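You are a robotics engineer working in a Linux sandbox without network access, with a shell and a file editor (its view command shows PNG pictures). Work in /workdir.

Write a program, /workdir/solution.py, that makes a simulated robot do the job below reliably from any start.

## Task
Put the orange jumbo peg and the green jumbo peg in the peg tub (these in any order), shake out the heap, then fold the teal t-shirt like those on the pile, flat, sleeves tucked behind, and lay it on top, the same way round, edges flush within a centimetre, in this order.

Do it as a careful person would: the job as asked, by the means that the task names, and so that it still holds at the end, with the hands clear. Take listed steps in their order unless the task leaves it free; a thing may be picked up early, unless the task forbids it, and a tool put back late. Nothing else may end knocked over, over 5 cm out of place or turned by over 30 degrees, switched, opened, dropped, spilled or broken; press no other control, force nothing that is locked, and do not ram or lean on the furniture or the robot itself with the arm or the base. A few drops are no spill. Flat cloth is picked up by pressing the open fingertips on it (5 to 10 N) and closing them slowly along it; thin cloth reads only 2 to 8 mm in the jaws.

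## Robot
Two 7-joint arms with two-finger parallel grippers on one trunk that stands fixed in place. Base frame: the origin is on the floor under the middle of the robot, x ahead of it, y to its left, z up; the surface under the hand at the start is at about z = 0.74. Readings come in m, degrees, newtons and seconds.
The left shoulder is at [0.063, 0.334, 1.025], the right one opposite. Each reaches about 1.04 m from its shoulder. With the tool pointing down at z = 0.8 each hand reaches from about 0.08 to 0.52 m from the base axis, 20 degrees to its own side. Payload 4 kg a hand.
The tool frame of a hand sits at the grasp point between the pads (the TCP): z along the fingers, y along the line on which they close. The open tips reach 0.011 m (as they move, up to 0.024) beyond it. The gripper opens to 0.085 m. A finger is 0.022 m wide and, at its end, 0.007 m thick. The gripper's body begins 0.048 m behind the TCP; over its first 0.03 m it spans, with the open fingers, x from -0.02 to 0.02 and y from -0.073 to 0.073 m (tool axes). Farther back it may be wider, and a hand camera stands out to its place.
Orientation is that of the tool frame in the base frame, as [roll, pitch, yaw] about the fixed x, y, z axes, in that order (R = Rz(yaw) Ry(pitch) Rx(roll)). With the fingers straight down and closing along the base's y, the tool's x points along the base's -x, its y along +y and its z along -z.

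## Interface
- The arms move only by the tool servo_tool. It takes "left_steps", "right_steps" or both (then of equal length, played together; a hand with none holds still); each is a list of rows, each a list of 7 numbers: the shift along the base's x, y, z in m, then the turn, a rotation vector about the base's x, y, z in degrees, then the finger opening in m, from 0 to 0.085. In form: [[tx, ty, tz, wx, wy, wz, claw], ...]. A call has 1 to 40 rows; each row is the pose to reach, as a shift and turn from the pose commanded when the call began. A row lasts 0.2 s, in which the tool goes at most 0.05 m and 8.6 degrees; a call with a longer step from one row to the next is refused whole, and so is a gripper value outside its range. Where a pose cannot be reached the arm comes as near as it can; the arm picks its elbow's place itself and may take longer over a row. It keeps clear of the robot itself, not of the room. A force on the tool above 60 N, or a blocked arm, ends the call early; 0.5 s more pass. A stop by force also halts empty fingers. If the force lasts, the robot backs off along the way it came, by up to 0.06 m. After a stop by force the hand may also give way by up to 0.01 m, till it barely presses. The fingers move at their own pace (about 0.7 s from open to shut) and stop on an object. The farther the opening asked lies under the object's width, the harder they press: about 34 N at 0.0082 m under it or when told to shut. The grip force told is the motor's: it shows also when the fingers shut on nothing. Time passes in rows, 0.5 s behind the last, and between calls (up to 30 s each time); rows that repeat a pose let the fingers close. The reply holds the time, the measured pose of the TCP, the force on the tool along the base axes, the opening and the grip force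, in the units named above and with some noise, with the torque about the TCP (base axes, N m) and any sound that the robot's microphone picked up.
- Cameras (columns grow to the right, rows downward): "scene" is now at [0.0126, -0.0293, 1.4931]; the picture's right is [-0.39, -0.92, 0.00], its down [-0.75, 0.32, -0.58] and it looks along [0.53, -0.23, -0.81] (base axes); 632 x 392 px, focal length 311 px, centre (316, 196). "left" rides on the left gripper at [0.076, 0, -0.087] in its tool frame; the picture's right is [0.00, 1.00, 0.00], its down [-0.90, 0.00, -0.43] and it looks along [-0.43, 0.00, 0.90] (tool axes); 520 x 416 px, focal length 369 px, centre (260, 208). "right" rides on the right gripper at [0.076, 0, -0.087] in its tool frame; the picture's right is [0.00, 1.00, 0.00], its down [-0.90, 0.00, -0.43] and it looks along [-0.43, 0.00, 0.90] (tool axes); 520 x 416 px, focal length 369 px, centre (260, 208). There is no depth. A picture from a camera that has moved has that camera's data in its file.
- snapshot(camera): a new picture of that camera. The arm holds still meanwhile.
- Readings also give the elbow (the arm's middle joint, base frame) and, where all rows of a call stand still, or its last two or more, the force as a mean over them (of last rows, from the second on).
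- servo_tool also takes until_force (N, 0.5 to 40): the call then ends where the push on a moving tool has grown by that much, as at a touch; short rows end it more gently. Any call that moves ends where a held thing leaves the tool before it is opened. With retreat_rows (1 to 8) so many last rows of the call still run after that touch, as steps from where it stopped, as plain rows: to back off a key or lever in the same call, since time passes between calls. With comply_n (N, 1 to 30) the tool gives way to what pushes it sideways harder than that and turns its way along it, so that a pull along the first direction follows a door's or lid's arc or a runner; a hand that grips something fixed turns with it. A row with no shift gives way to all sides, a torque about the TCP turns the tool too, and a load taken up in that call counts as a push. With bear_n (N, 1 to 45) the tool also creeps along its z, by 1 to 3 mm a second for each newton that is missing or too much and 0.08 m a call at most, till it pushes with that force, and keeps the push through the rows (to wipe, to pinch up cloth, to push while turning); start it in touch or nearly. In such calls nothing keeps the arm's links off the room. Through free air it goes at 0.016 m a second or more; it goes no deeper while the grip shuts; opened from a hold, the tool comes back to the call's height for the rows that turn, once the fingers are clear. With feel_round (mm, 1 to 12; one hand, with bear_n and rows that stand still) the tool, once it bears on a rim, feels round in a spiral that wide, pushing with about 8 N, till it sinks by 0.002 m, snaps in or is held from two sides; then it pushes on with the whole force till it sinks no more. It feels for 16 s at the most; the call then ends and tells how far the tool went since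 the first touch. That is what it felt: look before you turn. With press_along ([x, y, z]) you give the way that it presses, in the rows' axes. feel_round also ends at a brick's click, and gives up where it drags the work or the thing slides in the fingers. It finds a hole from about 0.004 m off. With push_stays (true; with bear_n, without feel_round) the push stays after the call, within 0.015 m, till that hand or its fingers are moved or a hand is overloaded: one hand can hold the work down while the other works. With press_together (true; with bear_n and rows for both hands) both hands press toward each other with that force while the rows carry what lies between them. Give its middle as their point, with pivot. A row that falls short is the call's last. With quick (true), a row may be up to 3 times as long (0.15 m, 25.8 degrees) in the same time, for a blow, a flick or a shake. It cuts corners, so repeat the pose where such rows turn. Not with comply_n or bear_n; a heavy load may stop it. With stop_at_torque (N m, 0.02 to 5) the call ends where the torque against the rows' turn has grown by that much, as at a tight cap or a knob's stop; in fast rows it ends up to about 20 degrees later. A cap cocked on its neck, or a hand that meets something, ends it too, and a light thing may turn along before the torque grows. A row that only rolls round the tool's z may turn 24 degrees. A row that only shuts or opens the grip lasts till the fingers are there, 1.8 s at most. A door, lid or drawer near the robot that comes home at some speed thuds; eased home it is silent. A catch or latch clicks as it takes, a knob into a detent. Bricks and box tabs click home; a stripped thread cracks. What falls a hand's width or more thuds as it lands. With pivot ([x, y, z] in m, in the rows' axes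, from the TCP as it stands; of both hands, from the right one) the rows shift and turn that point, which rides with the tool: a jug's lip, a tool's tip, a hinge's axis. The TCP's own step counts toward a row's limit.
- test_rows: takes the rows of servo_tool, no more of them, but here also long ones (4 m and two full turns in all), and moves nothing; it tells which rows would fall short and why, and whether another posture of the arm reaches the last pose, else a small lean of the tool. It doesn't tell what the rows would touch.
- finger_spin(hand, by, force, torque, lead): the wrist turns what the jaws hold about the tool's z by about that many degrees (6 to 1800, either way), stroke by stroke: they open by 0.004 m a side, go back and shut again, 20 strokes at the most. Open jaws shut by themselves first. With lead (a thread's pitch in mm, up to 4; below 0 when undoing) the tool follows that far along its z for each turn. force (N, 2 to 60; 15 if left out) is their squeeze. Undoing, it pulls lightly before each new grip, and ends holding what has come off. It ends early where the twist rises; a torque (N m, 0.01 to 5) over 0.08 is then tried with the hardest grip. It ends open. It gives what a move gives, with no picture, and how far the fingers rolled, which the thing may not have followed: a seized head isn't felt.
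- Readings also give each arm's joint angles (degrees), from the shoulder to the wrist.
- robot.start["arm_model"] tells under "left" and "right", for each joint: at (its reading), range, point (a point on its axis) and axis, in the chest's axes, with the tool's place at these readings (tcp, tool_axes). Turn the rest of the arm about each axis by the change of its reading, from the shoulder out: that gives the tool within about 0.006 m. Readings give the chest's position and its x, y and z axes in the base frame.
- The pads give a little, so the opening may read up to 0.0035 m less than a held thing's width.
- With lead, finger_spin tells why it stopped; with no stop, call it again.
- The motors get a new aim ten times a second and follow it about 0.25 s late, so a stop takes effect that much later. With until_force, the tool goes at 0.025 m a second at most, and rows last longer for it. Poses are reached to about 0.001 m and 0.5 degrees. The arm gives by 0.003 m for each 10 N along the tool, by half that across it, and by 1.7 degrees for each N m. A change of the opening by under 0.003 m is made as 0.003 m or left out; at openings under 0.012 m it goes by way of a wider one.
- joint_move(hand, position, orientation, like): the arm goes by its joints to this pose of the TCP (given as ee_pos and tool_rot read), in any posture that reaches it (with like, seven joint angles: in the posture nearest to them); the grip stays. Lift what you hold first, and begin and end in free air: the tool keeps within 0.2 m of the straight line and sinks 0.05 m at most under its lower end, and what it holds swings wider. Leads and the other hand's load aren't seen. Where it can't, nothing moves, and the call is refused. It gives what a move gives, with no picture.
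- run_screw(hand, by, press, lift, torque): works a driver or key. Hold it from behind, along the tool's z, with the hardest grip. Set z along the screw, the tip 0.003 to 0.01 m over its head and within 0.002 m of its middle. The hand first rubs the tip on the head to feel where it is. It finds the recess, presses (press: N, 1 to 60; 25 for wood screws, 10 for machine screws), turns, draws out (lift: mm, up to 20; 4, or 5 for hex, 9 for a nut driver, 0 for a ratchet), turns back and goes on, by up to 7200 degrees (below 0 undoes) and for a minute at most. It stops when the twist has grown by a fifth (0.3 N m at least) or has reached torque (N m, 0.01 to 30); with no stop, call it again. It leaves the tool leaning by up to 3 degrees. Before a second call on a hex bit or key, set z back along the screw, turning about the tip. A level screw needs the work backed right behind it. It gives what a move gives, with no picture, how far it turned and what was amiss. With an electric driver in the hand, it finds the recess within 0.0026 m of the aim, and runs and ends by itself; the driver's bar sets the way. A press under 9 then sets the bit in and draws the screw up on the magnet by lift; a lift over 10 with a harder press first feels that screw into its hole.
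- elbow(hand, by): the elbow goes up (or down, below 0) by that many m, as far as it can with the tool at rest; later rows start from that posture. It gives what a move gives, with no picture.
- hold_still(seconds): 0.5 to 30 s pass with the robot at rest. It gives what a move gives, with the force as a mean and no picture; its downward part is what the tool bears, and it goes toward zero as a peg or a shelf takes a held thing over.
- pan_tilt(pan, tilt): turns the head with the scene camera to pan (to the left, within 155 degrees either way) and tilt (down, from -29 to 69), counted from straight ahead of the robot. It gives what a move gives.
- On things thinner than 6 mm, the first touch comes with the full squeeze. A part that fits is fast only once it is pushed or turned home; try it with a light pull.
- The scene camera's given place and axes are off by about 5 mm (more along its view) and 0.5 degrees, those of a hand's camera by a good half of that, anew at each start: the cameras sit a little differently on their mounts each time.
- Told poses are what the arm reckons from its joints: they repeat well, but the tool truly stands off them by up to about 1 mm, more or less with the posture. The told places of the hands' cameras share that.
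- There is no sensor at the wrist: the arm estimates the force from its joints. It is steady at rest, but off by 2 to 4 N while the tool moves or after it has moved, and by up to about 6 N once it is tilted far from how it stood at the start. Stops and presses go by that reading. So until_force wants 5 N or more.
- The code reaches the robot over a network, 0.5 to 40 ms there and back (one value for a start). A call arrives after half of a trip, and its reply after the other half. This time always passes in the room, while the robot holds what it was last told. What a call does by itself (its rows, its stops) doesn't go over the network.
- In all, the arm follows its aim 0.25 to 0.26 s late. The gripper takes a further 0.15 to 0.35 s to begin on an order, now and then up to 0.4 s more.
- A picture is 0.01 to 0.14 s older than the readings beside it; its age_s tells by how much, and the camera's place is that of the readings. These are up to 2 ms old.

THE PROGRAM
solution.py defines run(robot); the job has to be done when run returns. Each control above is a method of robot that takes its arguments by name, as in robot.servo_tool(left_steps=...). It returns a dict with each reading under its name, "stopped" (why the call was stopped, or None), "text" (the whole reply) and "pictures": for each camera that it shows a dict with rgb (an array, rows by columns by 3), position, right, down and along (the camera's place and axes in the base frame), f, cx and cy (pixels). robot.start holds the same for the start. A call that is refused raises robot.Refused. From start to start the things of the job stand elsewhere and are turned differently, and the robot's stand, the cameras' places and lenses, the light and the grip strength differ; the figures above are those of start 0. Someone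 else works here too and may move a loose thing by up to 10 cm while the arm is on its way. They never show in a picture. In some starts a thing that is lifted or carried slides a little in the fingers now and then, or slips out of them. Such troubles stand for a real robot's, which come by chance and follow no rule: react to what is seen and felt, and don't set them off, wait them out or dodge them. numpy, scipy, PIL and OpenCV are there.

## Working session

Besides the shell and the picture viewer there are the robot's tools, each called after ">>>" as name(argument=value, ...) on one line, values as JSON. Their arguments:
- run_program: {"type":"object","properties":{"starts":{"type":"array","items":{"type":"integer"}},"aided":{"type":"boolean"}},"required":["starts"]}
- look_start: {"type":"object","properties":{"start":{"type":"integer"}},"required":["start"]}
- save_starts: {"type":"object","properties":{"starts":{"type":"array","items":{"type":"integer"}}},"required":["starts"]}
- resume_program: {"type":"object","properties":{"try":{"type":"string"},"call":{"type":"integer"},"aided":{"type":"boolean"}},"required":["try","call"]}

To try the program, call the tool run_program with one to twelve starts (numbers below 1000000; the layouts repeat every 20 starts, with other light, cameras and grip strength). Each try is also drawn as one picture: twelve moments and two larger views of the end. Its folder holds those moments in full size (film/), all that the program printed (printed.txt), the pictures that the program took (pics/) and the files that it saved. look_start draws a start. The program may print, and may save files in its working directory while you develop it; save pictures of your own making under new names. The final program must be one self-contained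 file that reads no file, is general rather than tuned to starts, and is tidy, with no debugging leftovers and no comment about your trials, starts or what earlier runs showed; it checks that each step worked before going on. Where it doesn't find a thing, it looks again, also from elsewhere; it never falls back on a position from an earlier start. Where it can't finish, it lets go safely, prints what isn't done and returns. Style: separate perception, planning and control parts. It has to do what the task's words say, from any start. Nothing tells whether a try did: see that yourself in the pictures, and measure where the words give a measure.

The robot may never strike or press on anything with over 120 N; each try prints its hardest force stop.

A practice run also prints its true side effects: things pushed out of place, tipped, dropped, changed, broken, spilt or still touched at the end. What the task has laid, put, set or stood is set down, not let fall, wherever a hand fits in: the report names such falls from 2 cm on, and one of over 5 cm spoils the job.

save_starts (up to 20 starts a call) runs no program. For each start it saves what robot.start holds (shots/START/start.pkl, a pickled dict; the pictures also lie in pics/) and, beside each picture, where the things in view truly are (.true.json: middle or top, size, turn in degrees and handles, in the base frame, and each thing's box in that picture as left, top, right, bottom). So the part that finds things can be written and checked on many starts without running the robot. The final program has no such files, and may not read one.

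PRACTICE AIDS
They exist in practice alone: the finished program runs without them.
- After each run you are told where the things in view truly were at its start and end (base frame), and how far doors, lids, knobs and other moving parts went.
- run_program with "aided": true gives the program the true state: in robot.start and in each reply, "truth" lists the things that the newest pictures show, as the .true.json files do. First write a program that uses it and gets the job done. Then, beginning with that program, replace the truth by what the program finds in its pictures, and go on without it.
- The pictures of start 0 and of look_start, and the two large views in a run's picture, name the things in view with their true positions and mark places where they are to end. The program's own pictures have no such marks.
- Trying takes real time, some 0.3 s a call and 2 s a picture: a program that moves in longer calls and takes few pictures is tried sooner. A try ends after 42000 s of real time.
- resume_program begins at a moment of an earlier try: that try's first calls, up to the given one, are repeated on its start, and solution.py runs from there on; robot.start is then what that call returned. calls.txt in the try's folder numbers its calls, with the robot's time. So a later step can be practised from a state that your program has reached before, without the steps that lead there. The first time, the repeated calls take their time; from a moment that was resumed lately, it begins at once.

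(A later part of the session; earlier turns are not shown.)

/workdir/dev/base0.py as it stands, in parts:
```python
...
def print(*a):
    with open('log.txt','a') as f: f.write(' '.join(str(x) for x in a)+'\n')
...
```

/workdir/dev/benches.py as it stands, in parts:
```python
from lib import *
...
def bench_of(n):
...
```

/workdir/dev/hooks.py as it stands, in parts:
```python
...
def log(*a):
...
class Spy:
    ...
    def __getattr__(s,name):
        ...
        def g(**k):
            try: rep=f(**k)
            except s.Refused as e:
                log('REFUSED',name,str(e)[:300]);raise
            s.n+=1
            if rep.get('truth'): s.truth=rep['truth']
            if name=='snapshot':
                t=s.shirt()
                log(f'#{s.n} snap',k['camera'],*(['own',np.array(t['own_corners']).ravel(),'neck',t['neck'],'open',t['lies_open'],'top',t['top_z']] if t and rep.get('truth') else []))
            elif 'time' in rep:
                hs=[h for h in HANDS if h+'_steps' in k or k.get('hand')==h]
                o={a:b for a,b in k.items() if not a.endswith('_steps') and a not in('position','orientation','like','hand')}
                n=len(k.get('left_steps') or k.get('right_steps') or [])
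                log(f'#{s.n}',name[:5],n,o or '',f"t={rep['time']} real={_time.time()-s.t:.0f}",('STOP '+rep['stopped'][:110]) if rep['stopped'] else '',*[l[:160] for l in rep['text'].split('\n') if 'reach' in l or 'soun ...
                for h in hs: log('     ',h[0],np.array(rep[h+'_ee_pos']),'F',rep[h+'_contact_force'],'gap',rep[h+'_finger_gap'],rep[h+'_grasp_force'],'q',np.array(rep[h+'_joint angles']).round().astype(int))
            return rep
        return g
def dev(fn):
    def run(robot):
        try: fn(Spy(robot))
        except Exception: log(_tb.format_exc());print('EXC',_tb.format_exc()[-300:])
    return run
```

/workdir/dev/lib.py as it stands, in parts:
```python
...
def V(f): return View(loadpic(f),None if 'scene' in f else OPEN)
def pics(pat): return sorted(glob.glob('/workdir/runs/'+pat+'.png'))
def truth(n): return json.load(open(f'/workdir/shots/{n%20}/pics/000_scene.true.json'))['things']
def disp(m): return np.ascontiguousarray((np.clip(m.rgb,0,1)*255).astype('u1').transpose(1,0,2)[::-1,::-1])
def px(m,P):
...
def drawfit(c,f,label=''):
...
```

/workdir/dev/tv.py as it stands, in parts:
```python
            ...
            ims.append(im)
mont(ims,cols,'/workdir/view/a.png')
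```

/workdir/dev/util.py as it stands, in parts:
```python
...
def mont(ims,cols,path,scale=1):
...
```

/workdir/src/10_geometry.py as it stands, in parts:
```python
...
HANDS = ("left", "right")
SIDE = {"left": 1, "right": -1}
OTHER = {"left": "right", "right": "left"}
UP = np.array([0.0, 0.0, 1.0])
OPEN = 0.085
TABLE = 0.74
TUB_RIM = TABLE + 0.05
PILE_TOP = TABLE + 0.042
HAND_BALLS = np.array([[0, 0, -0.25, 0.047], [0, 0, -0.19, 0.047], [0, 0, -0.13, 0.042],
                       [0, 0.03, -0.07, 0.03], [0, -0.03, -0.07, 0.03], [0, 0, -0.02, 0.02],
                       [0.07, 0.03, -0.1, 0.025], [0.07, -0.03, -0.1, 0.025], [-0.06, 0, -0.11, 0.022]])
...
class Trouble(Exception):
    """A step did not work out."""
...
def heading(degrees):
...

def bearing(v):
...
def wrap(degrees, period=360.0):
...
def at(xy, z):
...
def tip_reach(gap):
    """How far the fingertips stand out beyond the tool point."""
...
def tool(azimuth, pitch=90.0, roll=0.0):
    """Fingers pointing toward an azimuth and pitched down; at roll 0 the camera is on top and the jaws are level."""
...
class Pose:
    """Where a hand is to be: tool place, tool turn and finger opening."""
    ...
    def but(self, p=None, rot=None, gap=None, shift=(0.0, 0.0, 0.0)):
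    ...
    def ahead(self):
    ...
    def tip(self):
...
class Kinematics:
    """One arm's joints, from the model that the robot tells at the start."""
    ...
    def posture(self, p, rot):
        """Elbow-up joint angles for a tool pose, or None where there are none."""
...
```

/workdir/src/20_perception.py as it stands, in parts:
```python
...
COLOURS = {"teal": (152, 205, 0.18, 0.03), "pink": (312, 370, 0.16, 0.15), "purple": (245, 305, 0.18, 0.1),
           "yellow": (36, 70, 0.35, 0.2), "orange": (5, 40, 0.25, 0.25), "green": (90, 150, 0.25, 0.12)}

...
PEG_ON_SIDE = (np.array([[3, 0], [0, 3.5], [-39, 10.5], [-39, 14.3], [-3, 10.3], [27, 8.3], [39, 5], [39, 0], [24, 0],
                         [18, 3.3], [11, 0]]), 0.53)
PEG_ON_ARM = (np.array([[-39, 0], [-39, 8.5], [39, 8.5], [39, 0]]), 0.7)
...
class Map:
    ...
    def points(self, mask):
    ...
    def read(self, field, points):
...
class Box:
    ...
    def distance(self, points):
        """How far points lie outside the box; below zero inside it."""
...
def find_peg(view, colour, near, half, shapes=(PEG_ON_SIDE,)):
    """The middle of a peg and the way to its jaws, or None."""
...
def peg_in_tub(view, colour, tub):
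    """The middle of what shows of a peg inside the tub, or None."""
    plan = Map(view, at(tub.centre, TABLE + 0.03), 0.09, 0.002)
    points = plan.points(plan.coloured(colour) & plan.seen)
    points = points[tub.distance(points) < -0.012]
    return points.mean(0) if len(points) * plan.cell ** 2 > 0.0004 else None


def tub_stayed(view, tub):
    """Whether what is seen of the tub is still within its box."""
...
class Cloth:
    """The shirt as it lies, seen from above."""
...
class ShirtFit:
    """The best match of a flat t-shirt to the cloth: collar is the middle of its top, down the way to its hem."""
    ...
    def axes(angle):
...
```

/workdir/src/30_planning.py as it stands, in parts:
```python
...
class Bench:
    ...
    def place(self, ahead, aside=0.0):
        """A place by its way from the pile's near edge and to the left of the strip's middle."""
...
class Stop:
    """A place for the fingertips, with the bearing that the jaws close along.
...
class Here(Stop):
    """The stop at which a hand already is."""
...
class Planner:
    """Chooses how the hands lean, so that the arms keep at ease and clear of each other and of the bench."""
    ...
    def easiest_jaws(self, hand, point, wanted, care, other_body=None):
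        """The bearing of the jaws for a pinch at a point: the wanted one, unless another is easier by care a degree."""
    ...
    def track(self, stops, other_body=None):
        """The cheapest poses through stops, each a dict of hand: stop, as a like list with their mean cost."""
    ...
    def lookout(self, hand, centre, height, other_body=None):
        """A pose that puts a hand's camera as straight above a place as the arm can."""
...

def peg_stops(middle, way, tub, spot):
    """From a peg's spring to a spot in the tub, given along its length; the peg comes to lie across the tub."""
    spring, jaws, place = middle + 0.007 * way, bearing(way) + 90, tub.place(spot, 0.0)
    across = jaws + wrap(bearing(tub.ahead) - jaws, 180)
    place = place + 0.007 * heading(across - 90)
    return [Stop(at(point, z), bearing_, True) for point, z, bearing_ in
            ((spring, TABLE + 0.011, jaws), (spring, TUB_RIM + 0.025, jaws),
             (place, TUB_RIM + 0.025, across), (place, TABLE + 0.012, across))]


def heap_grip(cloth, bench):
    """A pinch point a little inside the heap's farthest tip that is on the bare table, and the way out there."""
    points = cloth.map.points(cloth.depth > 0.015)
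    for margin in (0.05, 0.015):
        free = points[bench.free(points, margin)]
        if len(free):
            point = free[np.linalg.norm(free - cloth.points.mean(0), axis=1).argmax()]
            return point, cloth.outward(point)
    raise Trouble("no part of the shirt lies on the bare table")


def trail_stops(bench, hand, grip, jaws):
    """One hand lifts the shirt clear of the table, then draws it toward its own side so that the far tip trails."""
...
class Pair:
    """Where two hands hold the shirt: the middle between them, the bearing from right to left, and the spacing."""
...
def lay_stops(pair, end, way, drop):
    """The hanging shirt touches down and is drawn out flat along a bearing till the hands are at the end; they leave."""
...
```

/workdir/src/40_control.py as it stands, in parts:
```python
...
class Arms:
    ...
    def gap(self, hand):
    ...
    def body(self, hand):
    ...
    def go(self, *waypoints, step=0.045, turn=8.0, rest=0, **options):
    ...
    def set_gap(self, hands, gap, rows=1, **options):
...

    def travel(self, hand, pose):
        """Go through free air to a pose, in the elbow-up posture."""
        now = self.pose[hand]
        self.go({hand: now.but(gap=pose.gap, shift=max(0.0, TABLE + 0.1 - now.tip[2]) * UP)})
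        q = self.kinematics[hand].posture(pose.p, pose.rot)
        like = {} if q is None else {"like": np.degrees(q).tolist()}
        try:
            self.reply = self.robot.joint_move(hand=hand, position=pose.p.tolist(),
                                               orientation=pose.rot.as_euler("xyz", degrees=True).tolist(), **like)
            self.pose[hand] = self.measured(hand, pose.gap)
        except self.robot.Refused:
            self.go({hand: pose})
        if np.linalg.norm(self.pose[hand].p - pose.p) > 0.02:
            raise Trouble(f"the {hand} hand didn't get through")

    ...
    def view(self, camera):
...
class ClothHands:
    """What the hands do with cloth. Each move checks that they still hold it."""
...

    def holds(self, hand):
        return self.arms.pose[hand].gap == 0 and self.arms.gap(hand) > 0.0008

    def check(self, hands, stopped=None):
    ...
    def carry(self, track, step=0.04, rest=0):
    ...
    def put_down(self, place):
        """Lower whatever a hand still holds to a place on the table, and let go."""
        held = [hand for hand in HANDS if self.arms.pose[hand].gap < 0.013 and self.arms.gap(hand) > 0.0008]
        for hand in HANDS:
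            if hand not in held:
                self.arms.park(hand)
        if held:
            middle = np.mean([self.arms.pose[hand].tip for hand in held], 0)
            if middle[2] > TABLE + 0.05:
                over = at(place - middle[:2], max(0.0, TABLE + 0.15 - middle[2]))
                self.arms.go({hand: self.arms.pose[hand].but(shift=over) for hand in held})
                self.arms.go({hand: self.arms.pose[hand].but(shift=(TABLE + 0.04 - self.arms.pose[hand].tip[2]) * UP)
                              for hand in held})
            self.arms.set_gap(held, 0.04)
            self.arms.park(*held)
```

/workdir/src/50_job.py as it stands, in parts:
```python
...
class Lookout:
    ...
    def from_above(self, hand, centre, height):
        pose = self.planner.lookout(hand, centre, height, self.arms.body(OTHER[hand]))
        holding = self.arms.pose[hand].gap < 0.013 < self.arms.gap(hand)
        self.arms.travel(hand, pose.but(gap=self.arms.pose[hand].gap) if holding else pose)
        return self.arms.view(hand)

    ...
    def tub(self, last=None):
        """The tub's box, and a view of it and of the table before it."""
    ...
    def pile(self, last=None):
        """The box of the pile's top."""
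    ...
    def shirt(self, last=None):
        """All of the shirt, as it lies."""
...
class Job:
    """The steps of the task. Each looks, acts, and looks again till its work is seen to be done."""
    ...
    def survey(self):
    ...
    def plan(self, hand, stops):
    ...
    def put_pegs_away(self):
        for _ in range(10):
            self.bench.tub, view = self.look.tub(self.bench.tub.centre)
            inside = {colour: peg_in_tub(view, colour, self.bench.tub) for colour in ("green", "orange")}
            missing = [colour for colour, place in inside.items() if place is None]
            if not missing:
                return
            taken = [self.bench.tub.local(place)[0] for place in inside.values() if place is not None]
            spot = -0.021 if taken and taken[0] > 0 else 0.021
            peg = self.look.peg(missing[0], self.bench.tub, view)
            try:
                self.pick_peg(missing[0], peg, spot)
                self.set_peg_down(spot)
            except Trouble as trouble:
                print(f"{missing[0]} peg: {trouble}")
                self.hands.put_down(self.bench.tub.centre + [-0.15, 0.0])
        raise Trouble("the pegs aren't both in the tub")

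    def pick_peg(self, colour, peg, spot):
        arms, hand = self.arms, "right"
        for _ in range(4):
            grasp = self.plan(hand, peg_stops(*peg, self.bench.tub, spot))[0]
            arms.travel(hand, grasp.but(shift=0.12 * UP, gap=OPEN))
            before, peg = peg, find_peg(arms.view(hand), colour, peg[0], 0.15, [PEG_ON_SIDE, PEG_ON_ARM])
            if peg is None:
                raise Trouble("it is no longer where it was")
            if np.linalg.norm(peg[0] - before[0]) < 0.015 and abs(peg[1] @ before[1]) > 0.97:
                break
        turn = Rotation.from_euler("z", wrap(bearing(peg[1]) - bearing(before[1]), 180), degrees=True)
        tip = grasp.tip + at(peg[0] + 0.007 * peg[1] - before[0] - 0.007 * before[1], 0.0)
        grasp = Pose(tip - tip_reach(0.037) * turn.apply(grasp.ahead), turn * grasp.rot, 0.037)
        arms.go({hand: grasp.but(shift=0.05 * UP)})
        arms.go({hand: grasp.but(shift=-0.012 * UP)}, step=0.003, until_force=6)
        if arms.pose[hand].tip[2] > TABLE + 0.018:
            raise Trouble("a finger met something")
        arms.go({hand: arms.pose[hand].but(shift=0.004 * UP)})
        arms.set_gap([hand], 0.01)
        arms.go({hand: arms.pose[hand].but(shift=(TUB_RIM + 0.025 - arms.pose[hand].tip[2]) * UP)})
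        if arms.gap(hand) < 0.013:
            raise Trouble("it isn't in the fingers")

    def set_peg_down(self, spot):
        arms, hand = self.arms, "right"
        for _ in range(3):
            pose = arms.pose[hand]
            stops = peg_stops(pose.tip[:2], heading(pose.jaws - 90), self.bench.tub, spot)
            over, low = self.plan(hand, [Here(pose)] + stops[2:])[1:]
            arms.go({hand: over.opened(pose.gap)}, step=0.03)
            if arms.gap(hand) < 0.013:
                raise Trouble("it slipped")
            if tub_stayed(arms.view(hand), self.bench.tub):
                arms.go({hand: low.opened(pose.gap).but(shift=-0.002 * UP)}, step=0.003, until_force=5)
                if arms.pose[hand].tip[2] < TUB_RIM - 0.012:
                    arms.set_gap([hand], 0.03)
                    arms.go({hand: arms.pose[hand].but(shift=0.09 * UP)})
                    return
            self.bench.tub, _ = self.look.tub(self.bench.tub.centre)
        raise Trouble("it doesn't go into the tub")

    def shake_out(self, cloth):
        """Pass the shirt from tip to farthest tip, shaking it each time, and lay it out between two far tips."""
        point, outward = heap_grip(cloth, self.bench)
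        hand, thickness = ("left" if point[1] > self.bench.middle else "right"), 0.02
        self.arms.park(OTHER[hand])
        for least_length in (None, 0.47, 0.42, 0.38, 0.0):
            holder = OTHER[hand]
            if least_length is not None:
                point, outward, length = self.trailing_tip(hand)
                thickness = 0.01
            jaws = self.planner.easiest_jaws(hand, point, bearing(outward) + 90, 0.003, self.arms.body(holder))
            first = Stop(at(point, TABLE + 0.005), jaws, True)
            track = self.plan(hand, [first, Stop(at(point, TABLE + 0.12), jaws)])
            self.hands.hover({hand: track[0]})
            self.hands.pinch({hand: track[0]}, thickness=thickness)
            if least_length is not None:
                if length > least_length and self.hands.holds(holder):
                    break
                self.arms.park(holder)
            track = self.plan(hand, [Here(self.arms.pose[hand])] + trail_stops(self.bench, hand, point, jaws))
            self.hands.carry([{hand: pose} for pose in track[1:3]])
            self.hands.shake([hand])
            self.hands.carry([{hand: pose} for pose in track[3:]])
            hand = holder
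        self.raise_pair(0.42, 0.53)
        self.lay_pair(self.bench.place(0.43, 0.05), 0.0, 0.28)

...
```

```bash
cd /workdir && python3 - <<'EOF'
s=open('src/20_perception.py').read()
s=s.replace('"green": (90, 150, 0.25, 0.12)','"green": (90, 175, 0.2, 0.1)').replace("points[tub.distance(points) < -0.012]","points[tub.distance(points) < -0.009]").replace("plan.cell ** 2 > 0.0004 else None","plan.cell ** 2 > 0.0003 else None")
open('src/20_perception.py','w').write(s)
s=open('src/30_planning.py').read()
a=s.index('def peg_stops');b=s.index('def heap_grip')
s=s[:a]+'''def tub_stops(tub, spot):
    """Over a spot in the tub, given along its length, and down to its floor; a peg comes to lie across the tub."""
    return [Stop(at(tub.place(spot, 0.0), z), bearing(tub.ahead), True) for z in (TUB_RIM + 0.025, TABLE + 0.01)]


'''+s[b:]
open('src/30_planning.py','w').write(s)
s=open('src/40_control.py').read()
s=s.replace('''        self.go({hand: now.but(gap=pose.gap, shift=max(0.0, TABLE + 0.1 - now.tip[2]) * UP)})
''','''        if now.tip[2] < TABLE + 0.095 or abs(now.gap - pose.gap) > 0.002:
            self.go({hand: now.but(gap=pose.gap, shift=max(0.0, TABLE + 0.1 - now.tip[2]) * UP)})
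''')
s=s.replace('''    def travel(self, hand, pose):''','''    def shift(self, hand, by, **options):
        return self.go({hand: self.pose[hand].but(shift=by)}, **options)

    def holds(self, hand, thickness):
        return self.pose[hand].gap <= thickness < self.gap(hand)

    def travel(self, hand, pose):''')
s=s.replace('''    def holds(self, hand):
        return self.arms.pose[hand].gap == 0 and self.arms.gap(hand) > 0.0008
''','''    def holds(self, hand):
        return self.arms.holds(hand, 0.0008)
''').replace('''held = [hand for hand in HANDS if self.arms.pose[hand].gap < 0.013 and self.arms.gap(hand) > 0.0008]''','''held = [hand for hand in HANDS if self.holds(hand)]''')
open('src/40_control.py','w').write(s)
s=open('src/50_job.py').read()
s=s.replace('''        holding = self.arms.pose[hand].gap < 0.013 < self.arms.gap(hand)
        self.arms.travel(hand, pose.but(gap=self.arms.pose[hand].gap) if holding else pose)
''','''        self.arms.travel(hand, pose.but(gap=0.0) if self.arms.holds(hand, PEG_THICKNESS) else pose)
''')
a=s.index('    def pick_peg');b=s.index('    def shake_out')
s=s[:a]+'''    def pick_peg(self, colour, peg, spot):
        """Take a peg by its spring. Returns the way from the fingertips to its middle, in the tool's axes."""
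        arms, hand = self.arms, "right"
        for _ in range(4):
            over = Stop(at(peg[0], TABLE + 0.011), bearing(peg[1]) + 90, True)
            grasp = self.plan(hand, [over] + tub_stops(self.bench.tub, spot))[0]
            arms.travel(hand, grasp.but(shift=0.12 * UP, gap=OPEN))
            before, peg = peg, find_peg(arms.view(hand), colour, peg[0], 0.15, [PEG_ON_SIDE, PEG_ON_ARM])
            if peg is None:
                raise Trouble("it is no longer where it was")
            if np.linalg.norm(peg[0] - before[0]) < 0.015 and abs(peg[1] @ before[1]) > 0.97:
                break
        middle, way = peg
        rot = Rotation.from_euler("z", wrap(bearing(way) - bearing(before[1]), 180), degrees=True) * grasp.rot
        grasp = Pose(at(middle + 0.007 * way, TABLE) - tip_reach(0.037) * rot.apply(UP), rot, 0.037)
        arms.go({hand: grasp.but(shift=0.06 * UP)})
        arms.go({hand: grasp.but(shift=-0.002 * UP)}, step=0.003, until_force=6)
        if arms.pose[hand].tip[2] > TABLE + 0.019:
            raise Trouble("a finger met something")
        arms.shift(hand, 0.003 * UP)
        arms.set_gap([hand], 0.0)
        arms.shift(hand, (TUB_RIM + 0.025 - arms.pose[hand].tip[2]) * UP)
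        return rot.inv().apply(at(-0.007 * way, 0.0))

    def set_peg_down(self, offset, spot):
        arms, hand = self.arms, "right"
        for _ in range(3):
            if not arms.holds(hand, PEG_THICKNESS):
                break
            over, low = (pose.but(shift=-pose.rot.apply(offset)) for pose in
                         self.plan(hand, [Here(arms.pose[hand])] + tub_stops(self.bench.tub, spot))[1:])
            arms.go({hand: over}, step=0.03)
            if arms.holds(hand, PEG_THICKNESS) and tub_stayed(arms.view(hand), self.bench.tub):
                arms.go({hand: low}, step=0.003, until_force=5)
                if arms.pose[hand].tip[2] < TUB_RIM - 0.012:
                    arms.set_gap([hand], 0.03)
                    arms.shift(hand, 0.09 * UP)
                    return
            self.bench.tub, _ = self.look.tub(self.bench.tub.centre)
        raise Trouble("it doesn't go into the tub" if arms.holds(hand, PEG_THICKNESS) else "it isn't in the fingers")

'''+s[b:]
s=s.replace('''                self.pick_peg(missing[0], peg, spot)
                self.set_peg_down(spot)
''','''                self.set_peg_down(self.pick_peg(missing[0], peg, spot), spot)
''')
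s=s.replace("self.hands.put_down(self.bench.tub.centre + [-0.15, 0.0])","self.hands.put_down(self.bench.tub.centre + [-0.2, 0.0])")
open('src/50_job.py','w').write(s)
s=open('src/10_geometry.py').read()
s=s.replace("PILE_TOP = TABLE + 0.042\n","PILE_TOP = TABLE + 0.042\nPEG_THICKNESS = 0.012\n")
open('src/10_geometry.py','w').write(s)
s=open('src/40_control.py').read()
s=s.replace("self.arms.go({hand: self.arms.pose[hand].but(shift=(TABLE + 0.04 - self.arms.pose[hand].tip[2]) * UP)\n                              for hand in held})","""for height, options in ((0.07, {}), (0.005, {"step": 0.005, "until_force": 6})):
                    self.arms.go({hand: self.arms.pose[hand].but(shift=(TABLE + height - self.arms.pose[hand].tip[2]) * UP)
                                  for hand in held}, **options)""")
open('src/40_control.py','w').write(s)
EOF
cat > dev/x.py <<'EOF'
@dev
def run(robot):
    job=Job(robot)
    job.survey()
    log('pile',job.bench.pile.centre,bearing(job.bench.pile.ahead),job.bench.pile.length,job.bench.pile.width,'tub',job.bench.tub.centre)
    job.put_pegs_away()
    job.arms.park('right')
    for k in range(2):
        try:
            job.shake_out(job.look.shirt())
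            break
        except Trouble as t:
            log('TROUBLE',t);print(t)
            job.hands.put_down(job.bench.place(0.2))
    job.look.shirt(job.bench.place(0.3))
    job.arms.park('left','right');job.arms.view('scene')
EOF
python3 - <<'EOF'
s=open('/workdir/dev/hooks.py').read()
s=s.replace("def dev(fn):",'''def _spy_on(cls,name,show):
    f=getattr(cls,name)
    def g(*a,**k):
        t=_time.time();r=f(*a,**k);log('  >',name,show(r,*a[1:]),f'({_time.time()-t:.1f}s)' if _time.time()-t>1 and cls is Planner else '');return r
    setattr(cls,name,g)
_spy_on(Planner,'track',lambda r,*a:(round(r[1],2),r[0] and {h[0]:[int(round(np.degrees(np.arccos(min(1,-t[h].ahead[2]))))) for t in r[0]] for h in r[0][0]}))
_spy_on(Job,'trailing_tip',lambda r,*a:r)
_shake=ClothHands.shake
def _shake2(s,*a,**k):
    _shake(s,*a,**k);s.arms.view('scene')
ClothHands.shake=_shake2
def dev(fn):''')
s=s.replace("print('EXC',_tb.format_exc()[-300:])","print('EXC',_tb.format_exc()[-100:])")
open('/workdir/dev/hooks.py','w').write(s)
EOF
bash dev/mk.sh
cat > dev/t.py <<'EOF'
from benches import *
import pickle
start=pickle.load(open('/workdir/shots/19/start.pkl','rb'))
K={h:Kinematics(start,h) for h in HANDS}
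park={h:K[h].body(K[h].posture(np.array([0.36,0.46*SIDE[h],1.1]),tool(15*SIDE[h],75))) for h in HANDS}
for n in (19,4,6,13,14,15,17):
    P=Planner(K);b=P.bench=bench_of(n);out=f'{n} ';E={}
    for h in HANDS:
        pt=b.place(0.21)+SIDE[h]*0.13*heading(70)
        j=P.easiest_jaws(h,pt,160,0.003)
        T,c=P.track([{h:s} for s in [Stop(at(pt,.745),j,True)]+trail_stops(b,h,pt,j)],park[OTHER[h]])
        out+=f'{h} j{j} c{c:.2f} ';E[h]=T
    for h in HANDS:
        o=OTHER[h];body=K[o].body(K[o].posture(E[o][-1][o].p,E[o][-1][o].rot))
        near=b.place(0.21)+SIDE[h]*0.1*heading(70)
        L=P.lookout(h,near-[.04,0],0.42,body);out+=f'| tilt{np.degrees(np.arccos(-L.ahead[2]))-25.5:.0f}'
        poses={h:E[h][0][h],o:E[o][-1][o]};pr=Pair({k:p.tip for k,p in poses.items()},{k:p.jaws for k,p in poses.items()})
        T,c=P.track([{k:Here(p) for k,p in poses.items()}]+pr.carry(b.place(0.17),90,0.05,0.42,3));out+=f' raise{c:.2f}'
        poses={k:p.but(shift=[0,SIDE[k]*(0.49-pr.span)/2,0]) for k,p in T[-1].items()};pr=Pair({k:p.tip for k,p in poses.items()},{k:p.jaws for k,p in poses.items()})
        T,c=P.track([{k:Here(p) for k,p in poses.items()}]+lay_stops(pr,b.place(0.43,0.05),0,0.28));out+=f' lay{c:.2f}'
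    for h in HANDS: out+=f" {h[0]}{np.degrees(np.arccos(-P.lookout(h,b.place(0.2),0.58).ahead[2]))-25.5:.0f}"
    print(out)
EOF
cd dev; python3 t.py
```

```text
19 left j160 c0.70 right j160 c0.42 | tilt0 raise0.63 lay0.74| tilt0 raise0.56 lay0.74 l0 r0
4 left j160 c0.56 right j160 c0.72 | tilt0 raise0.52 lay0.73| tilt0 raise0.53 lay0.73 l0 r0
6 left j160 c0.90 right j160 c0.42 | tilt0 raise0.48 lay0.70| tilt0 raise0.47 lay0.70 l-0 r0
13 left j160 c0.89 right j160 c0.86 | tilt0 raise0.59 lay0.85| tilt0 raise0.70 lay0.85 l0 r0
14 left j205 c1.07 right j160 c0.64 | tilt0 raise0.65 lay0.82| tilt0 raise0.63 lay0.68 l7 r0
15 left j160 c0.87 right j160 c0.81 | tilt0 raise0.58 lay0.97| tilt0 raise0.61 lay0.97 l0 r0
17 left j160 c1.02 right j160 c0.53 | tilt0 raise0.67 lay0.75| tilt0 raise0.62 lay0.76 l7 r0
```

>>> run_program(starts=[40,43,44,45,46,50,53,54,55,57], aided=true)

```text
start 40: the program ran to its end; ended at 201 s after 85 calls; force stops 0; side effects: none; picture: runs/016_start40/film.png
truly, at the start (base frame, m): jumbo peg middle [0.471, -0.426, 0.756], turned -91.0 degrees; peg tub top [0.573, -0.437, 0.752], turned -96.0 degrees; jumbo peg middle [0.4, -0.403, 0.756], turned 130.0 degrees; teal t-shirt middle [0.523, -0.099, 0.775], its own corners (two of the hem, then the upper outer ends) [[0.567, -0.107, 0.741], [0.517, -0.126, 0.742], [0.408, -0.109, 0.741], [0.563, -0.042, 0.741]], the middle of its top edge [0.494, -0.099, 0.796], 18% lying open; small wooden board middle [0.513, -0.43, 0.744], turned -96.0 degrees; peg tub middle [0.573, -0.437, 0.77], turned -96.0 degrees; folded pink t-shirt middle [0.398, 0.175, 0.771], turned -88.0 degrees; folded yellow t-shirt middle [0.408, 0.179, 0.75], turned -89.0 degrees
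truly, at the end (base frame, m): jumbo peg middle [0.594, -0.442, 0.76], turned -96.0 degrees; peg tub top [0.573, -0.437, 0.752], turned -96.0 degrees; jumbo peg middle [0.551, -0.439, 0.76], turned 83.0 degrees; teal t-shirt middle [0.654, -0.128, 0.745], its own corners (two of the hem, then the upper outer ends) [[0.739, -0.401, 0.747], [0.552, -0.155, 0.753], [0.758, 0.125, 0.762], [0.461, -0.233, 0.743]], the middle of its top edge [0.56, 0.007, 0.742], 63% lying open; small wooden board middle [0.513, -0.43, 0.744], turned -96.0 degrees; peg tub middle [0.573, -0.437, 0.77], turned -96.0 degrees; folded pink t-shirt middle [0.398, 0.175, 0.771], turned -88.0 degrees

start 43: the program ran to its end; ended at 212 s after 85 calls; force stops 0; side effects: none; picture: runs/016_start43/film.png
truly, at the start (base frame, m): jumbo peg middle [0.479, -0.388, 0.756], turned -91.0 degrees; peg tub top [0.581, -0.398, 0.752], turned -96.0 degrees; jumbo peg middle [0.422, -0.382, 0.756], turned -102.0 degrees; teal t-shirt middle [0.519, -0.103, 0.772], its own corners (two of the hem, then the upper outer ends) [[0.515, -0.024, 0.741], [0.524, -0.096, 0.741], [0.421, -0.152, 0.741], [0.596, -0.048, 0.741]], the middle of its top edge [0.497, -0.187, 0.745], 21% lying open; folded pink t-shirt middle [0.403, 0.15, 0.771], turned -96.0 degrees; small wooden board middle [0.521, -0.392, 0.744], turned -96.0 degrees; peg tub middle [0.581, -0.398, 0.77], turned -96.0 degrees; folded yellow t-shirt middle [0.41, 0.146, 0.75], turned -98.0 degrees
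truly, at the end (base frame, m): jumbo peg middle [0.597, -0.401, 0.76], turned -95.0 degrees; peg tub top [0.581, -0.398, 0.752], turned -96.0 degrees; jumbo peg middle [0.556, -0.396, 0.76], turned -95.0 degrees; teal t-shirt middle [0.671, -0.125, 0.752], its own corners (two of the hem, then the upper outer ends) [[0.511, -0.134, 0.745], [0.712, -0.328, 0.744], [0.742, -0.333, 0.753], [0.725, 0.146, 0.746]], the middle of its top edge [0.692, -0.105, 0.742], 48% lying open; small wooden board middle [0.521, -0.392, 0.744], turned -96.0 degrees; peg tub middle [0.581, -0.398, 0.77], turned -96.0 degrees

start 44: the program ran to its end; ended at 236 s after 95 calls; force stops 0; side effects: none; picture: runs/016_start44/film.png
truly, at the start (base frame, m): jumbo peg middle [0.54, -0.23, 0.756], turned -79.0 degrees; peg tub top [0.641, -0.22, 0.752], turned -84.0 degrees; jumbo peg middle [0.482, -0.236, 0.756], turned -90.0 degrees; teal t-shirt middle [0.551, 0.053, 0.772], its own corners (two of the hem, then the upper outer ends) [[0.555, -0.026, 0.741], [0.546, 0.046, 0.741], [0.649, 0.103, 0.741], [0.474, -0.002, 0.741]], the middle of its top edge [0.573, 0.137, 0.745], 20% lying open; small wooden board middle [0.581, -0.226, 0.744], turned -84.0 degrees; peg tub middle [0.641, -0.22, 0.77], turned -84.0 degrees; folded pink t-shirt middle [0.447, 0.332, 0.771], turned -89.0 degrees; folded yellow t-shirt middle [0.455, 0.334, 0.75], turned -91.0 degrees
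truly, at the end (base frame, m): jumbo peg middle [0.66, -0.222, 0.76], turned -62.0 degrees; peg tub top [0.639, -0.232, 0.752], turned -77.0 degrees; jumbo peg middle [0.684, -0.22, 0.76], turned -71.0 degrees; teal t-shirt middle [0.735, 0.098, 0.752], its own corners (two of the hem, then the upper outer ends) [[0.585, 0.107, 0.742], [0.778, 0.314, 0.745], [0.784, 0.306, 0.764], [0.778, -0.179, 0.751]], the middle of its top edge [0.758, 0.072, 0.742], 39% lying open; folded pink t-shirt middle [0.447, 0.332, 0.771], turned -89.0 degrees; folded yellow t-shirt middle [0.455, 0.334, 0.75], turned -91.0 degrees
orange peg: it isn't in the fingers

start 45: the program ran to its end; ended at 199 s after 84 calls; force stops 0; side effects: none; picture: runs/016_start45/film.png
truly, at the start (base frame, m): jumbo peg middle [0.542, -0.339, 0.756], turned -91.0 degrees; peg tub top [0.643, -0.349, 0.752], turned -96.0 degrees; jumbo peg middle [0.484, -0.333, 0.756], turned -102.0 degrees; teal t-shirt middle [0.551, -0.047, 0.772], its own corners (two of the hem, then the upper outer ends) [[0.555, -0.126, 0.741], [0.546, -0.054, 0.741], [0.649, 0.003, 0.741], [0.474, -0.102, 0.741]], the middle of its top edge [0.573, 0.037, 0.745], 20% lying open; folded pink t-shirt middle [0.456, 0.208, 0.771], turned -90.0 degrees; small wooden board middle [0.583, -0.343, 0.744], turned -96.0 degrees; folded yellow t-shirt middle [0.464, 0.209, 0.75], turned -91.0 degrees; peg tub middle [0.643, -0.349, 0.77], turned -96.0 degrees
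truly, at the end (base frame, m): jumbo peg middle [0.665, -0.352, 0.76], turned -95.0 degrees; peg tub top [0.644, -0.349, 0.752], turned -96.0 degrees; jumbo peg middle [0.623, -0.347, 0.76], turned -97.0 degrees; teal t-shirt middle [0.707, -0.009, 0.746], its own corners (two of the hem, then the upper outer ends) [[0.518, -0.17, 0.746], [0.529, 0.097, 0.76], [0.779, 0.229, 0.748], [0.795, -0.249, 0.745]], the middle of its top edge [0.702, -0.012, 0.746], 68% lying open; folded pink t-shirt middle [0.456, 0.208, 0.771], turned -90.0 degrees; small wooden board middle [0.583, -0.343, 0.744], turned -96.0 degrees; folded yellow t-shirt middle [0.464, 0.209, 0.75], turned -91.0 degrees

start 46: the program ran to its end; ended at 212 s after 85 calls; force stops 0; side effects: none; picture: runs/016_start46/film.png
truly, at the start (base frame, m): jumbo peg middle [0.463, -0.515, 0.756], turned -88.0 degrees; peg tub top [0.565, -0.521, 0.752], turned -93.0 degrees; jumbo peg middle [0.405, -0.512, 0.756], turned -99.0 degrees; teal t-shirt middle [0.497, -0.15, 0.775], its own corners (two of the hem, then the upper outer ends) [[0.453, -0.143, 0.741], [0.503, -0.123, 0.742], [0.613, -0.141, 0.741], [0.457, -0.208, 0.741]], the middle of its top edge [0.527, -0.151, 0.796], 18% lying open; small wooden board middle [0.505, -0.518, 0.744], turned -93.0 degrees; peg tub middle [0.565, -0.521, 0.77], turned -93.0 degrees; folded pink t-shirt middle [0.397, 0.131, 0.771], turned -89.0 degrees; folded yellow t-shirt middle [0.405, 0.133, 0.75], turned -91.0 degrees
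truly, at the end (base frame, m): jumbo peg middle [0.586, -0.521, 0.76], turned -93.0 degrees; peg tub top [0.565, -0.521, 0.752], turned -93.0 degrees; jumbo peg middle [0.544, -0.519, 0.76], turned -93.0 degrees; teal t-shirt middle [0.648, -0.172, 0.746], its own corners (two of the hem, then the upper outer ends) [[0.459, -0.35, 0.75], [0.432, -0.047, 0.75], [0.728, 0.078, 0.751], [0.766, -0.394, 0.741]], the middle of its top edge [0.699, -0.162, 0.743], 76% lying open; small wooden board middle [0.505, -0.518, 0.744], turned -93.0 degrees; peg tub middle [0.565, -0.521, 0.77], turned -93.0 degrees; leaflet middle [0.744, 0.682, 1.193], turned -90.0 degrees

start 50: the program ran to its end; ended at 214 s after 87 calls; force stops 0; side effects: none; picture: runs/016_start50/film.png
truly, at the start (base frame, m): jumbo peg middle [0.624, -0.429, 0.756], turned -76.0 degrees; peg tub top [0.725, -0.413, 0.752], turned -81.0 degrees; jumbo peg middle [0.566, -0.437, 0.756], turned -87.0 degrees; teal t-shirt middle [0.651, -0.047, 0.772], its own corners (two of the hem, then the upper outer ends) [[0.655, -0.126, 0.741], [0.646, -0.054, 0.741], [0.749, 0.002, 0.741], [0.574, -0.102, 0.741]], the middle of its top edge [0.673, 0.037, 0.745], 20% lying open; folded pink t-shirt middle [0.549, 0.176, 0.771], turned -85.0 degrees; folded yellow t-shirt middle [0.559, 0.181, 0.75], turned -87.0 degrees; small wooden board middle [0.665, -0.422, 0.744], turned -81.0 degrees; peg tub middle [0.725, -0.413, 0.77], turned -81.0 degrees
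truly, at the end (base frame, m): jumbo peg middle [0.698, -0.423, 0.76], turned -81.0 degrees; peg tub top [0.722, -0.414, 0.752], turned -81.0 degrees; jumbo peg middle [0.743, -0.416, 0.76], turned -79.0 degrees; teal t-shirt middle [0.781, -0.064, 0.745], its own corners (two of the hem, then the upper outer ends) [[0.588, -0.241, 0.744], [0.566, 0.075, 0.746], [0.881, 0.179, 0.741], [0.887, -0.297, 0.741]], the middle of its top edge [0.81, -0.058, 0.742], 76% lying open

start 53: the program ran to its end; ended at 194 s after 84 calls; force stops 0; side effects: none; picture: runs/016_start53/film.png
truly, at the start (base frame, m): jumbo peg middle [0.617, -0.307, 0.756], turned -93.0 degrees; peg tub top [0.718, -0.321, 0.752], turned -98.0 degrees; jumbo peg middle [0.56, -0.298, 0.756], turned -104.0 degrees; teal t-shirt middle [0.673, 0.051, 0.775], its own corners (two of the hem, then the upper outer ends) [[0.717, 0.043, 0.741], [0.667, 0.024, 0.742], [0.557, 0.041, 0.741], [0.713, 0.108, 0.741]], the middle of its top edge [0.644, 0.051, 0.796], 18% lying open; folded pink t-shirt middle [0.578, 0.317, 0.771], turned -88.0 degrees; small wooden board middle [0.658, -0.313, 0.744], turned -98.0 degrees; folded yellow t-shirt middle [0.587, 0.32, 0.75], turned -90.0 degrees; peg tub middle [0.718, -0.321, 0.77], turned -98.0 degrees
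truly, at the end (base frame, m): jumbo peg middle [0.74, -0.323, 0.76], turned -99.0 degrees; peg tub top [0.72, -0.322, 0.752], turned -98.0 degrees; jumbo peg middle [0.701, -0.319, 0.76], turned -99.0 degrees; teal t-shirt middle [0.836, 0.073, 0.746], its own corners (two of the hem, then the upper outer ends) [[0.954, -0.179, 0.742], [0.748, 0.02, 0.749], [0.903, 0.314, 0.75], [0.656, -0.039, 0.75]], the middle of its top edge [0.729, 0.203, 0.742], 60% lying open; folded pink t-shirt middle [0.578, 0.317, 0.771], turned -88.0 degrees; folded yellow t-shirt middle [0.587, 0.32, 0.75], turned -90.0 degrees

start 54: the program ran to its end; ended at 213 s after 85 calls; force stops 0; side effects: none; picture: runs/016_start54/film.png
truly, at the start (base frame, m): jumbo peg middle [0.618, -0.53, 0.756], turned -76.0 degrees; peg tub top [0.719, -0.515, 0.752], turned -81.0 degrees; jumbo peg middle [0.56, -0.539, 0.756], turned -87.0 degrees; teal t-shirt middle [0.673, -0.149, 0.775], its own corners (two of the hem, then the upper outer ends) [[0.717, -0.157, 0.741], [0.667, -0.176, 0.742], [0.558, -0.159, 0.741], [0.713, -0.092, 0.741]], the middle of its top edge [0.644, -0.149, 0.796], 18% lying open; folded pink t-shirt middle [0.547, 0.132, 0.771], turned -89.0 degrees; folded yellow t-shirt middle [0.555, 0.134, 0.75], turned -91.0 degrees; small wooden board middle [0.659, -0.524, 0.744], turned -81.0 degrees
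truly, at the end (base frame, m): jumbo peg middle [0.695, -0.523, 0.76], turned -81.0 degrees; peg tub top [0.72, -0.515, 0.752], turned -81.0 degrees; jumbo peg middle [0.738, -0.514, 0.76], turned -81.0 degrees; teal t-shirt middle [0.803, -0.135, 0.746], its own corners (two of the hem, then the upper outer ends) [[0.885, -0.407, 0.752], [0.707, -0.172, 0.756], [0.881, 0.126, 0.757], [0.617, -0.244, 0.745]], the middle of its top edge [0.704, -0.006, 0.742], 60% lying open

start 55: the program ran to its end; ended at 203 s after 85 calls; force stops 0; side effects: none; picture: runs/016_start55/film.png
truly, at the start (base frame, m): jumbo peg middle [0.633, -0.253, 0.756], turned -100.0 degrees; peg tub top [0.732, -0.279, 0.752], turned -105.0 degrees; jumbo peg middle [0.577, -0.238, 0.756], turned -111.0 degrees; teal t-shirt middle [0.647, 0.05, 0.775], its own corners (two of the hem, then the upper outer ends) [[0.603, 0.057, 0.741], [0.653, 0.077, 0.742], [0.763, 0.06, 0.741], [0.607, -0.008, 0.741]], the middle of its top edge [0.677, 0.05, 0.796], 18% lying open; small wooden board middle [0.674, -0.264, 0.744], turned -105.0 degrees; folded pink t-shirt middle [0.545, 0.291, 0.771], turned -90.0 degrees; peg tub middle [0.732, -0.279, 0.77], turned -105.0 degrees; folded yellow t-shirt middle [0.553, 0.292, 0.75], turned -92.0 degrees
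truly, at the end (base frame, m): jumbo peg middle [0.752, -0.282, 0.76], turned -103.0 degrees; peg tub top [0.733, -0.279, 0.752], turned -105.0 degrees; jumbo peg middle [0.712, -0.272, 0.76], turned -105.0 degrees; teal t-shirt middle [0.793, 0.043, 0.747], its own corners (two of the hem, then the upper outer ends) [[0.586, -0.107, 0.743], [0.596, 0.193, 0.752], [0.879, 0.282, 0.741], [0.883, -0.203, 0.741]], the middle of its top edge [0.825, 0.041, 0.744], 73% lying open; folded pink t-shirt middle [0.545, 0.291, 0.771], turned -90.0 degrees; folded yellow t-shirt middle [0.553, 0.292, 0.75], turned -92.0 degrees

start 57: the program ran to its end; ended at 235 s after 95 calls; force stops 0; side effects: none; picture: runs/016_start57/film.png
truly, at the start (base frame, m): jumbo peg middle [0.598, -0.492, 0.756], turned -102.0 degrees; peg tub top [0.695, -0.522, 0.752], turned -107.0 degrees; jumbo peg middle [0.543, -0.475, 0.756], turned -113.0 degrees; teal t-shirt middle [0.597, -0.15, 0.775], its own corners (two of the hem, then the upper outer ends) [[0.553, -0.143, 0.741], [0.603, -0.123, 0.742], [0.713, -0.141, 0.741], [0.557, -0.208, 0.741]], the middle of its top edge [0.627, -0.151, 0.796], 18% lying open; small wooden board middle [0.638, -0.505, 0.744], turned -107.0 degrees; peg tub middle [0.695, -0.522, 0.77], turned -107.0 degrees; folded pink t-shirt middle [0.497, 0.131, 0.771], turned -89.0 degrees; folded yellow t-shirt middle [0.505, 0.133, 0.75], turned -91.0 degrees
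truly, at the end (base frame, m): jumbo peg middle [0.715, -0.528, 0.76], turned -107.0 degrees; peg tub top [0.697, -0.523, 0.752], turned -107.0 degrees; jumbo peg middle [0.677, -0.52, 0.76], turned -107.0 degrees; teal t-shirt middle [0.758, -0.212, 0.747], its own corners (two of the hem, then the upper outer ends) [[0.63, -0.147, 0.757], [0.824, 0.041, 0.752], [0.6, -0.122, 0.741], [0.787, -0.425, 0.742]], the middle of its top edge [0.713, -0.357, 0.742], 49% lying open
```

```bash
cd /workdir && grep -h "real=" runs/016_*/log.txt | grep -o "real=[0-9]*" | sort -t= -k2 -n | tail -1; cat > dev/last.py <<'EOF'
"""last.py run [k] : top views of the last hand picture of each start with fit and truth"""
import sys,re
from lib import *
ims=[]
for d in sorted(glob.glob(f'/workdir/runs/{sys.argv[1]}_start*'),key=lambda d:int(d.split('start')[1])):
    fs=sorted(glob.glob(d+'/pics/*left.png')+glob.glob(d+'/pics/*right.png'));f=fs[-int(sys.argv[2]) if len(sys.argv)>2 else -1]
    v=V(f);c=Cloth(v,v.position[:2]+[0.07,0]);c=Cloth(v,(c.points.min(0)+c.points.max(0))/2,half=0.32)
    im=drawfit(c,ShirtFit(c),d.split('start')[1])
    tf=f.replace('.png','.true.json')
    if os.path.exists(tf):
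        for t in json.load(open(tf))['things']:
            if 'teal' in t['name']:
                for p,col in zip(t['own_corners']+[t['neck']],[(255,128,0)]*2+[(255,0,255)]*2+[(255,255,255)]): cv2.circle(im,tuple(px(c.map,p[:2])[0].tolist()),3,col,-1)
    ims.append(im)
mont(ims,5,'/workdir/view/a.png',1.15)
EOF
cd dev; python3 last.py 016; grep -h "trailing_tip" ../runs/016_*/log.txt | sed 's/array//g' | cut -c17-90 | paste - - 
```

```text
real=1629
 (([ 0.494, -0.174]), ([-0.59 , -0.807]), 0.3943552577435246) 	 (([ 0.5  , -0.046]), ([-0.127,  0.992]), 0.47282559909191485) 
 (([ 0.481, -0.145]), ([-0.471, -0.882]), 0.385775820332196) 	 (([ 0.521, -0.075]), ([0.517, 0.856]), 0.4419392124600997) 
 (([ 0.487, -0.008]), ([-0.238, -0.971]), 0.4360037073460525) 	 (([0.567, 0.115]), ([0.449, 0.893]), 0.4534757259621541) 
 (([ 0.603, -0.094]), ([0.263, 0.965]), 0.39011674777316) 	 (([ 0.537, -0.162]), ([-0.487, -0.874]), 0.44672444480756496) 
 (([ 0.398, -0.18 ]), ([-0.668, -0.744]), 0.3925080177672351) 	 (([ 0.478, -0.142]), ([0.382, 0.924]), 0.436174661620024) 
 (([ 0.581, -0.182]), ([-0.22 , -0.976]), 0.43771058882035224) 	 (([ 0.655, -0.041]), ([0.433, 0.901]), 0.46601760959863986) 
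 (([ 0.778, -0.022]), ([-0.258, -0.966]), 0.3618471488189192) 	 (([0.756, 0.039]), ([0.451, 0.892]), 0.4546399283356158) 
 (([ 0.688, -0.277]), ([-0.406, -0.914]), 0.42278974299531946) 	 (([ 0.682, -0.128]), ([0.023, 1.   ]), 0.464635968375254) 
 (([ 0.619, -0.057]), ([0.227, 0.974]), 0.33194965856878567) 	 (([ 0.605, -0.066]), ([-0.326, -0.945]), 0.4361572235049818) 
 (([ 0.494, -0.245]), ([-0.224,  0.975]), 0.3327649915393578) 	 (([ 0.545, -0.215]), ([-0.41 , -0.912]), 0.3952006169047656) 
 (([ 0.525, -0.138]), ([0.092, 0.996]), 0.43289731610261756) 	
```

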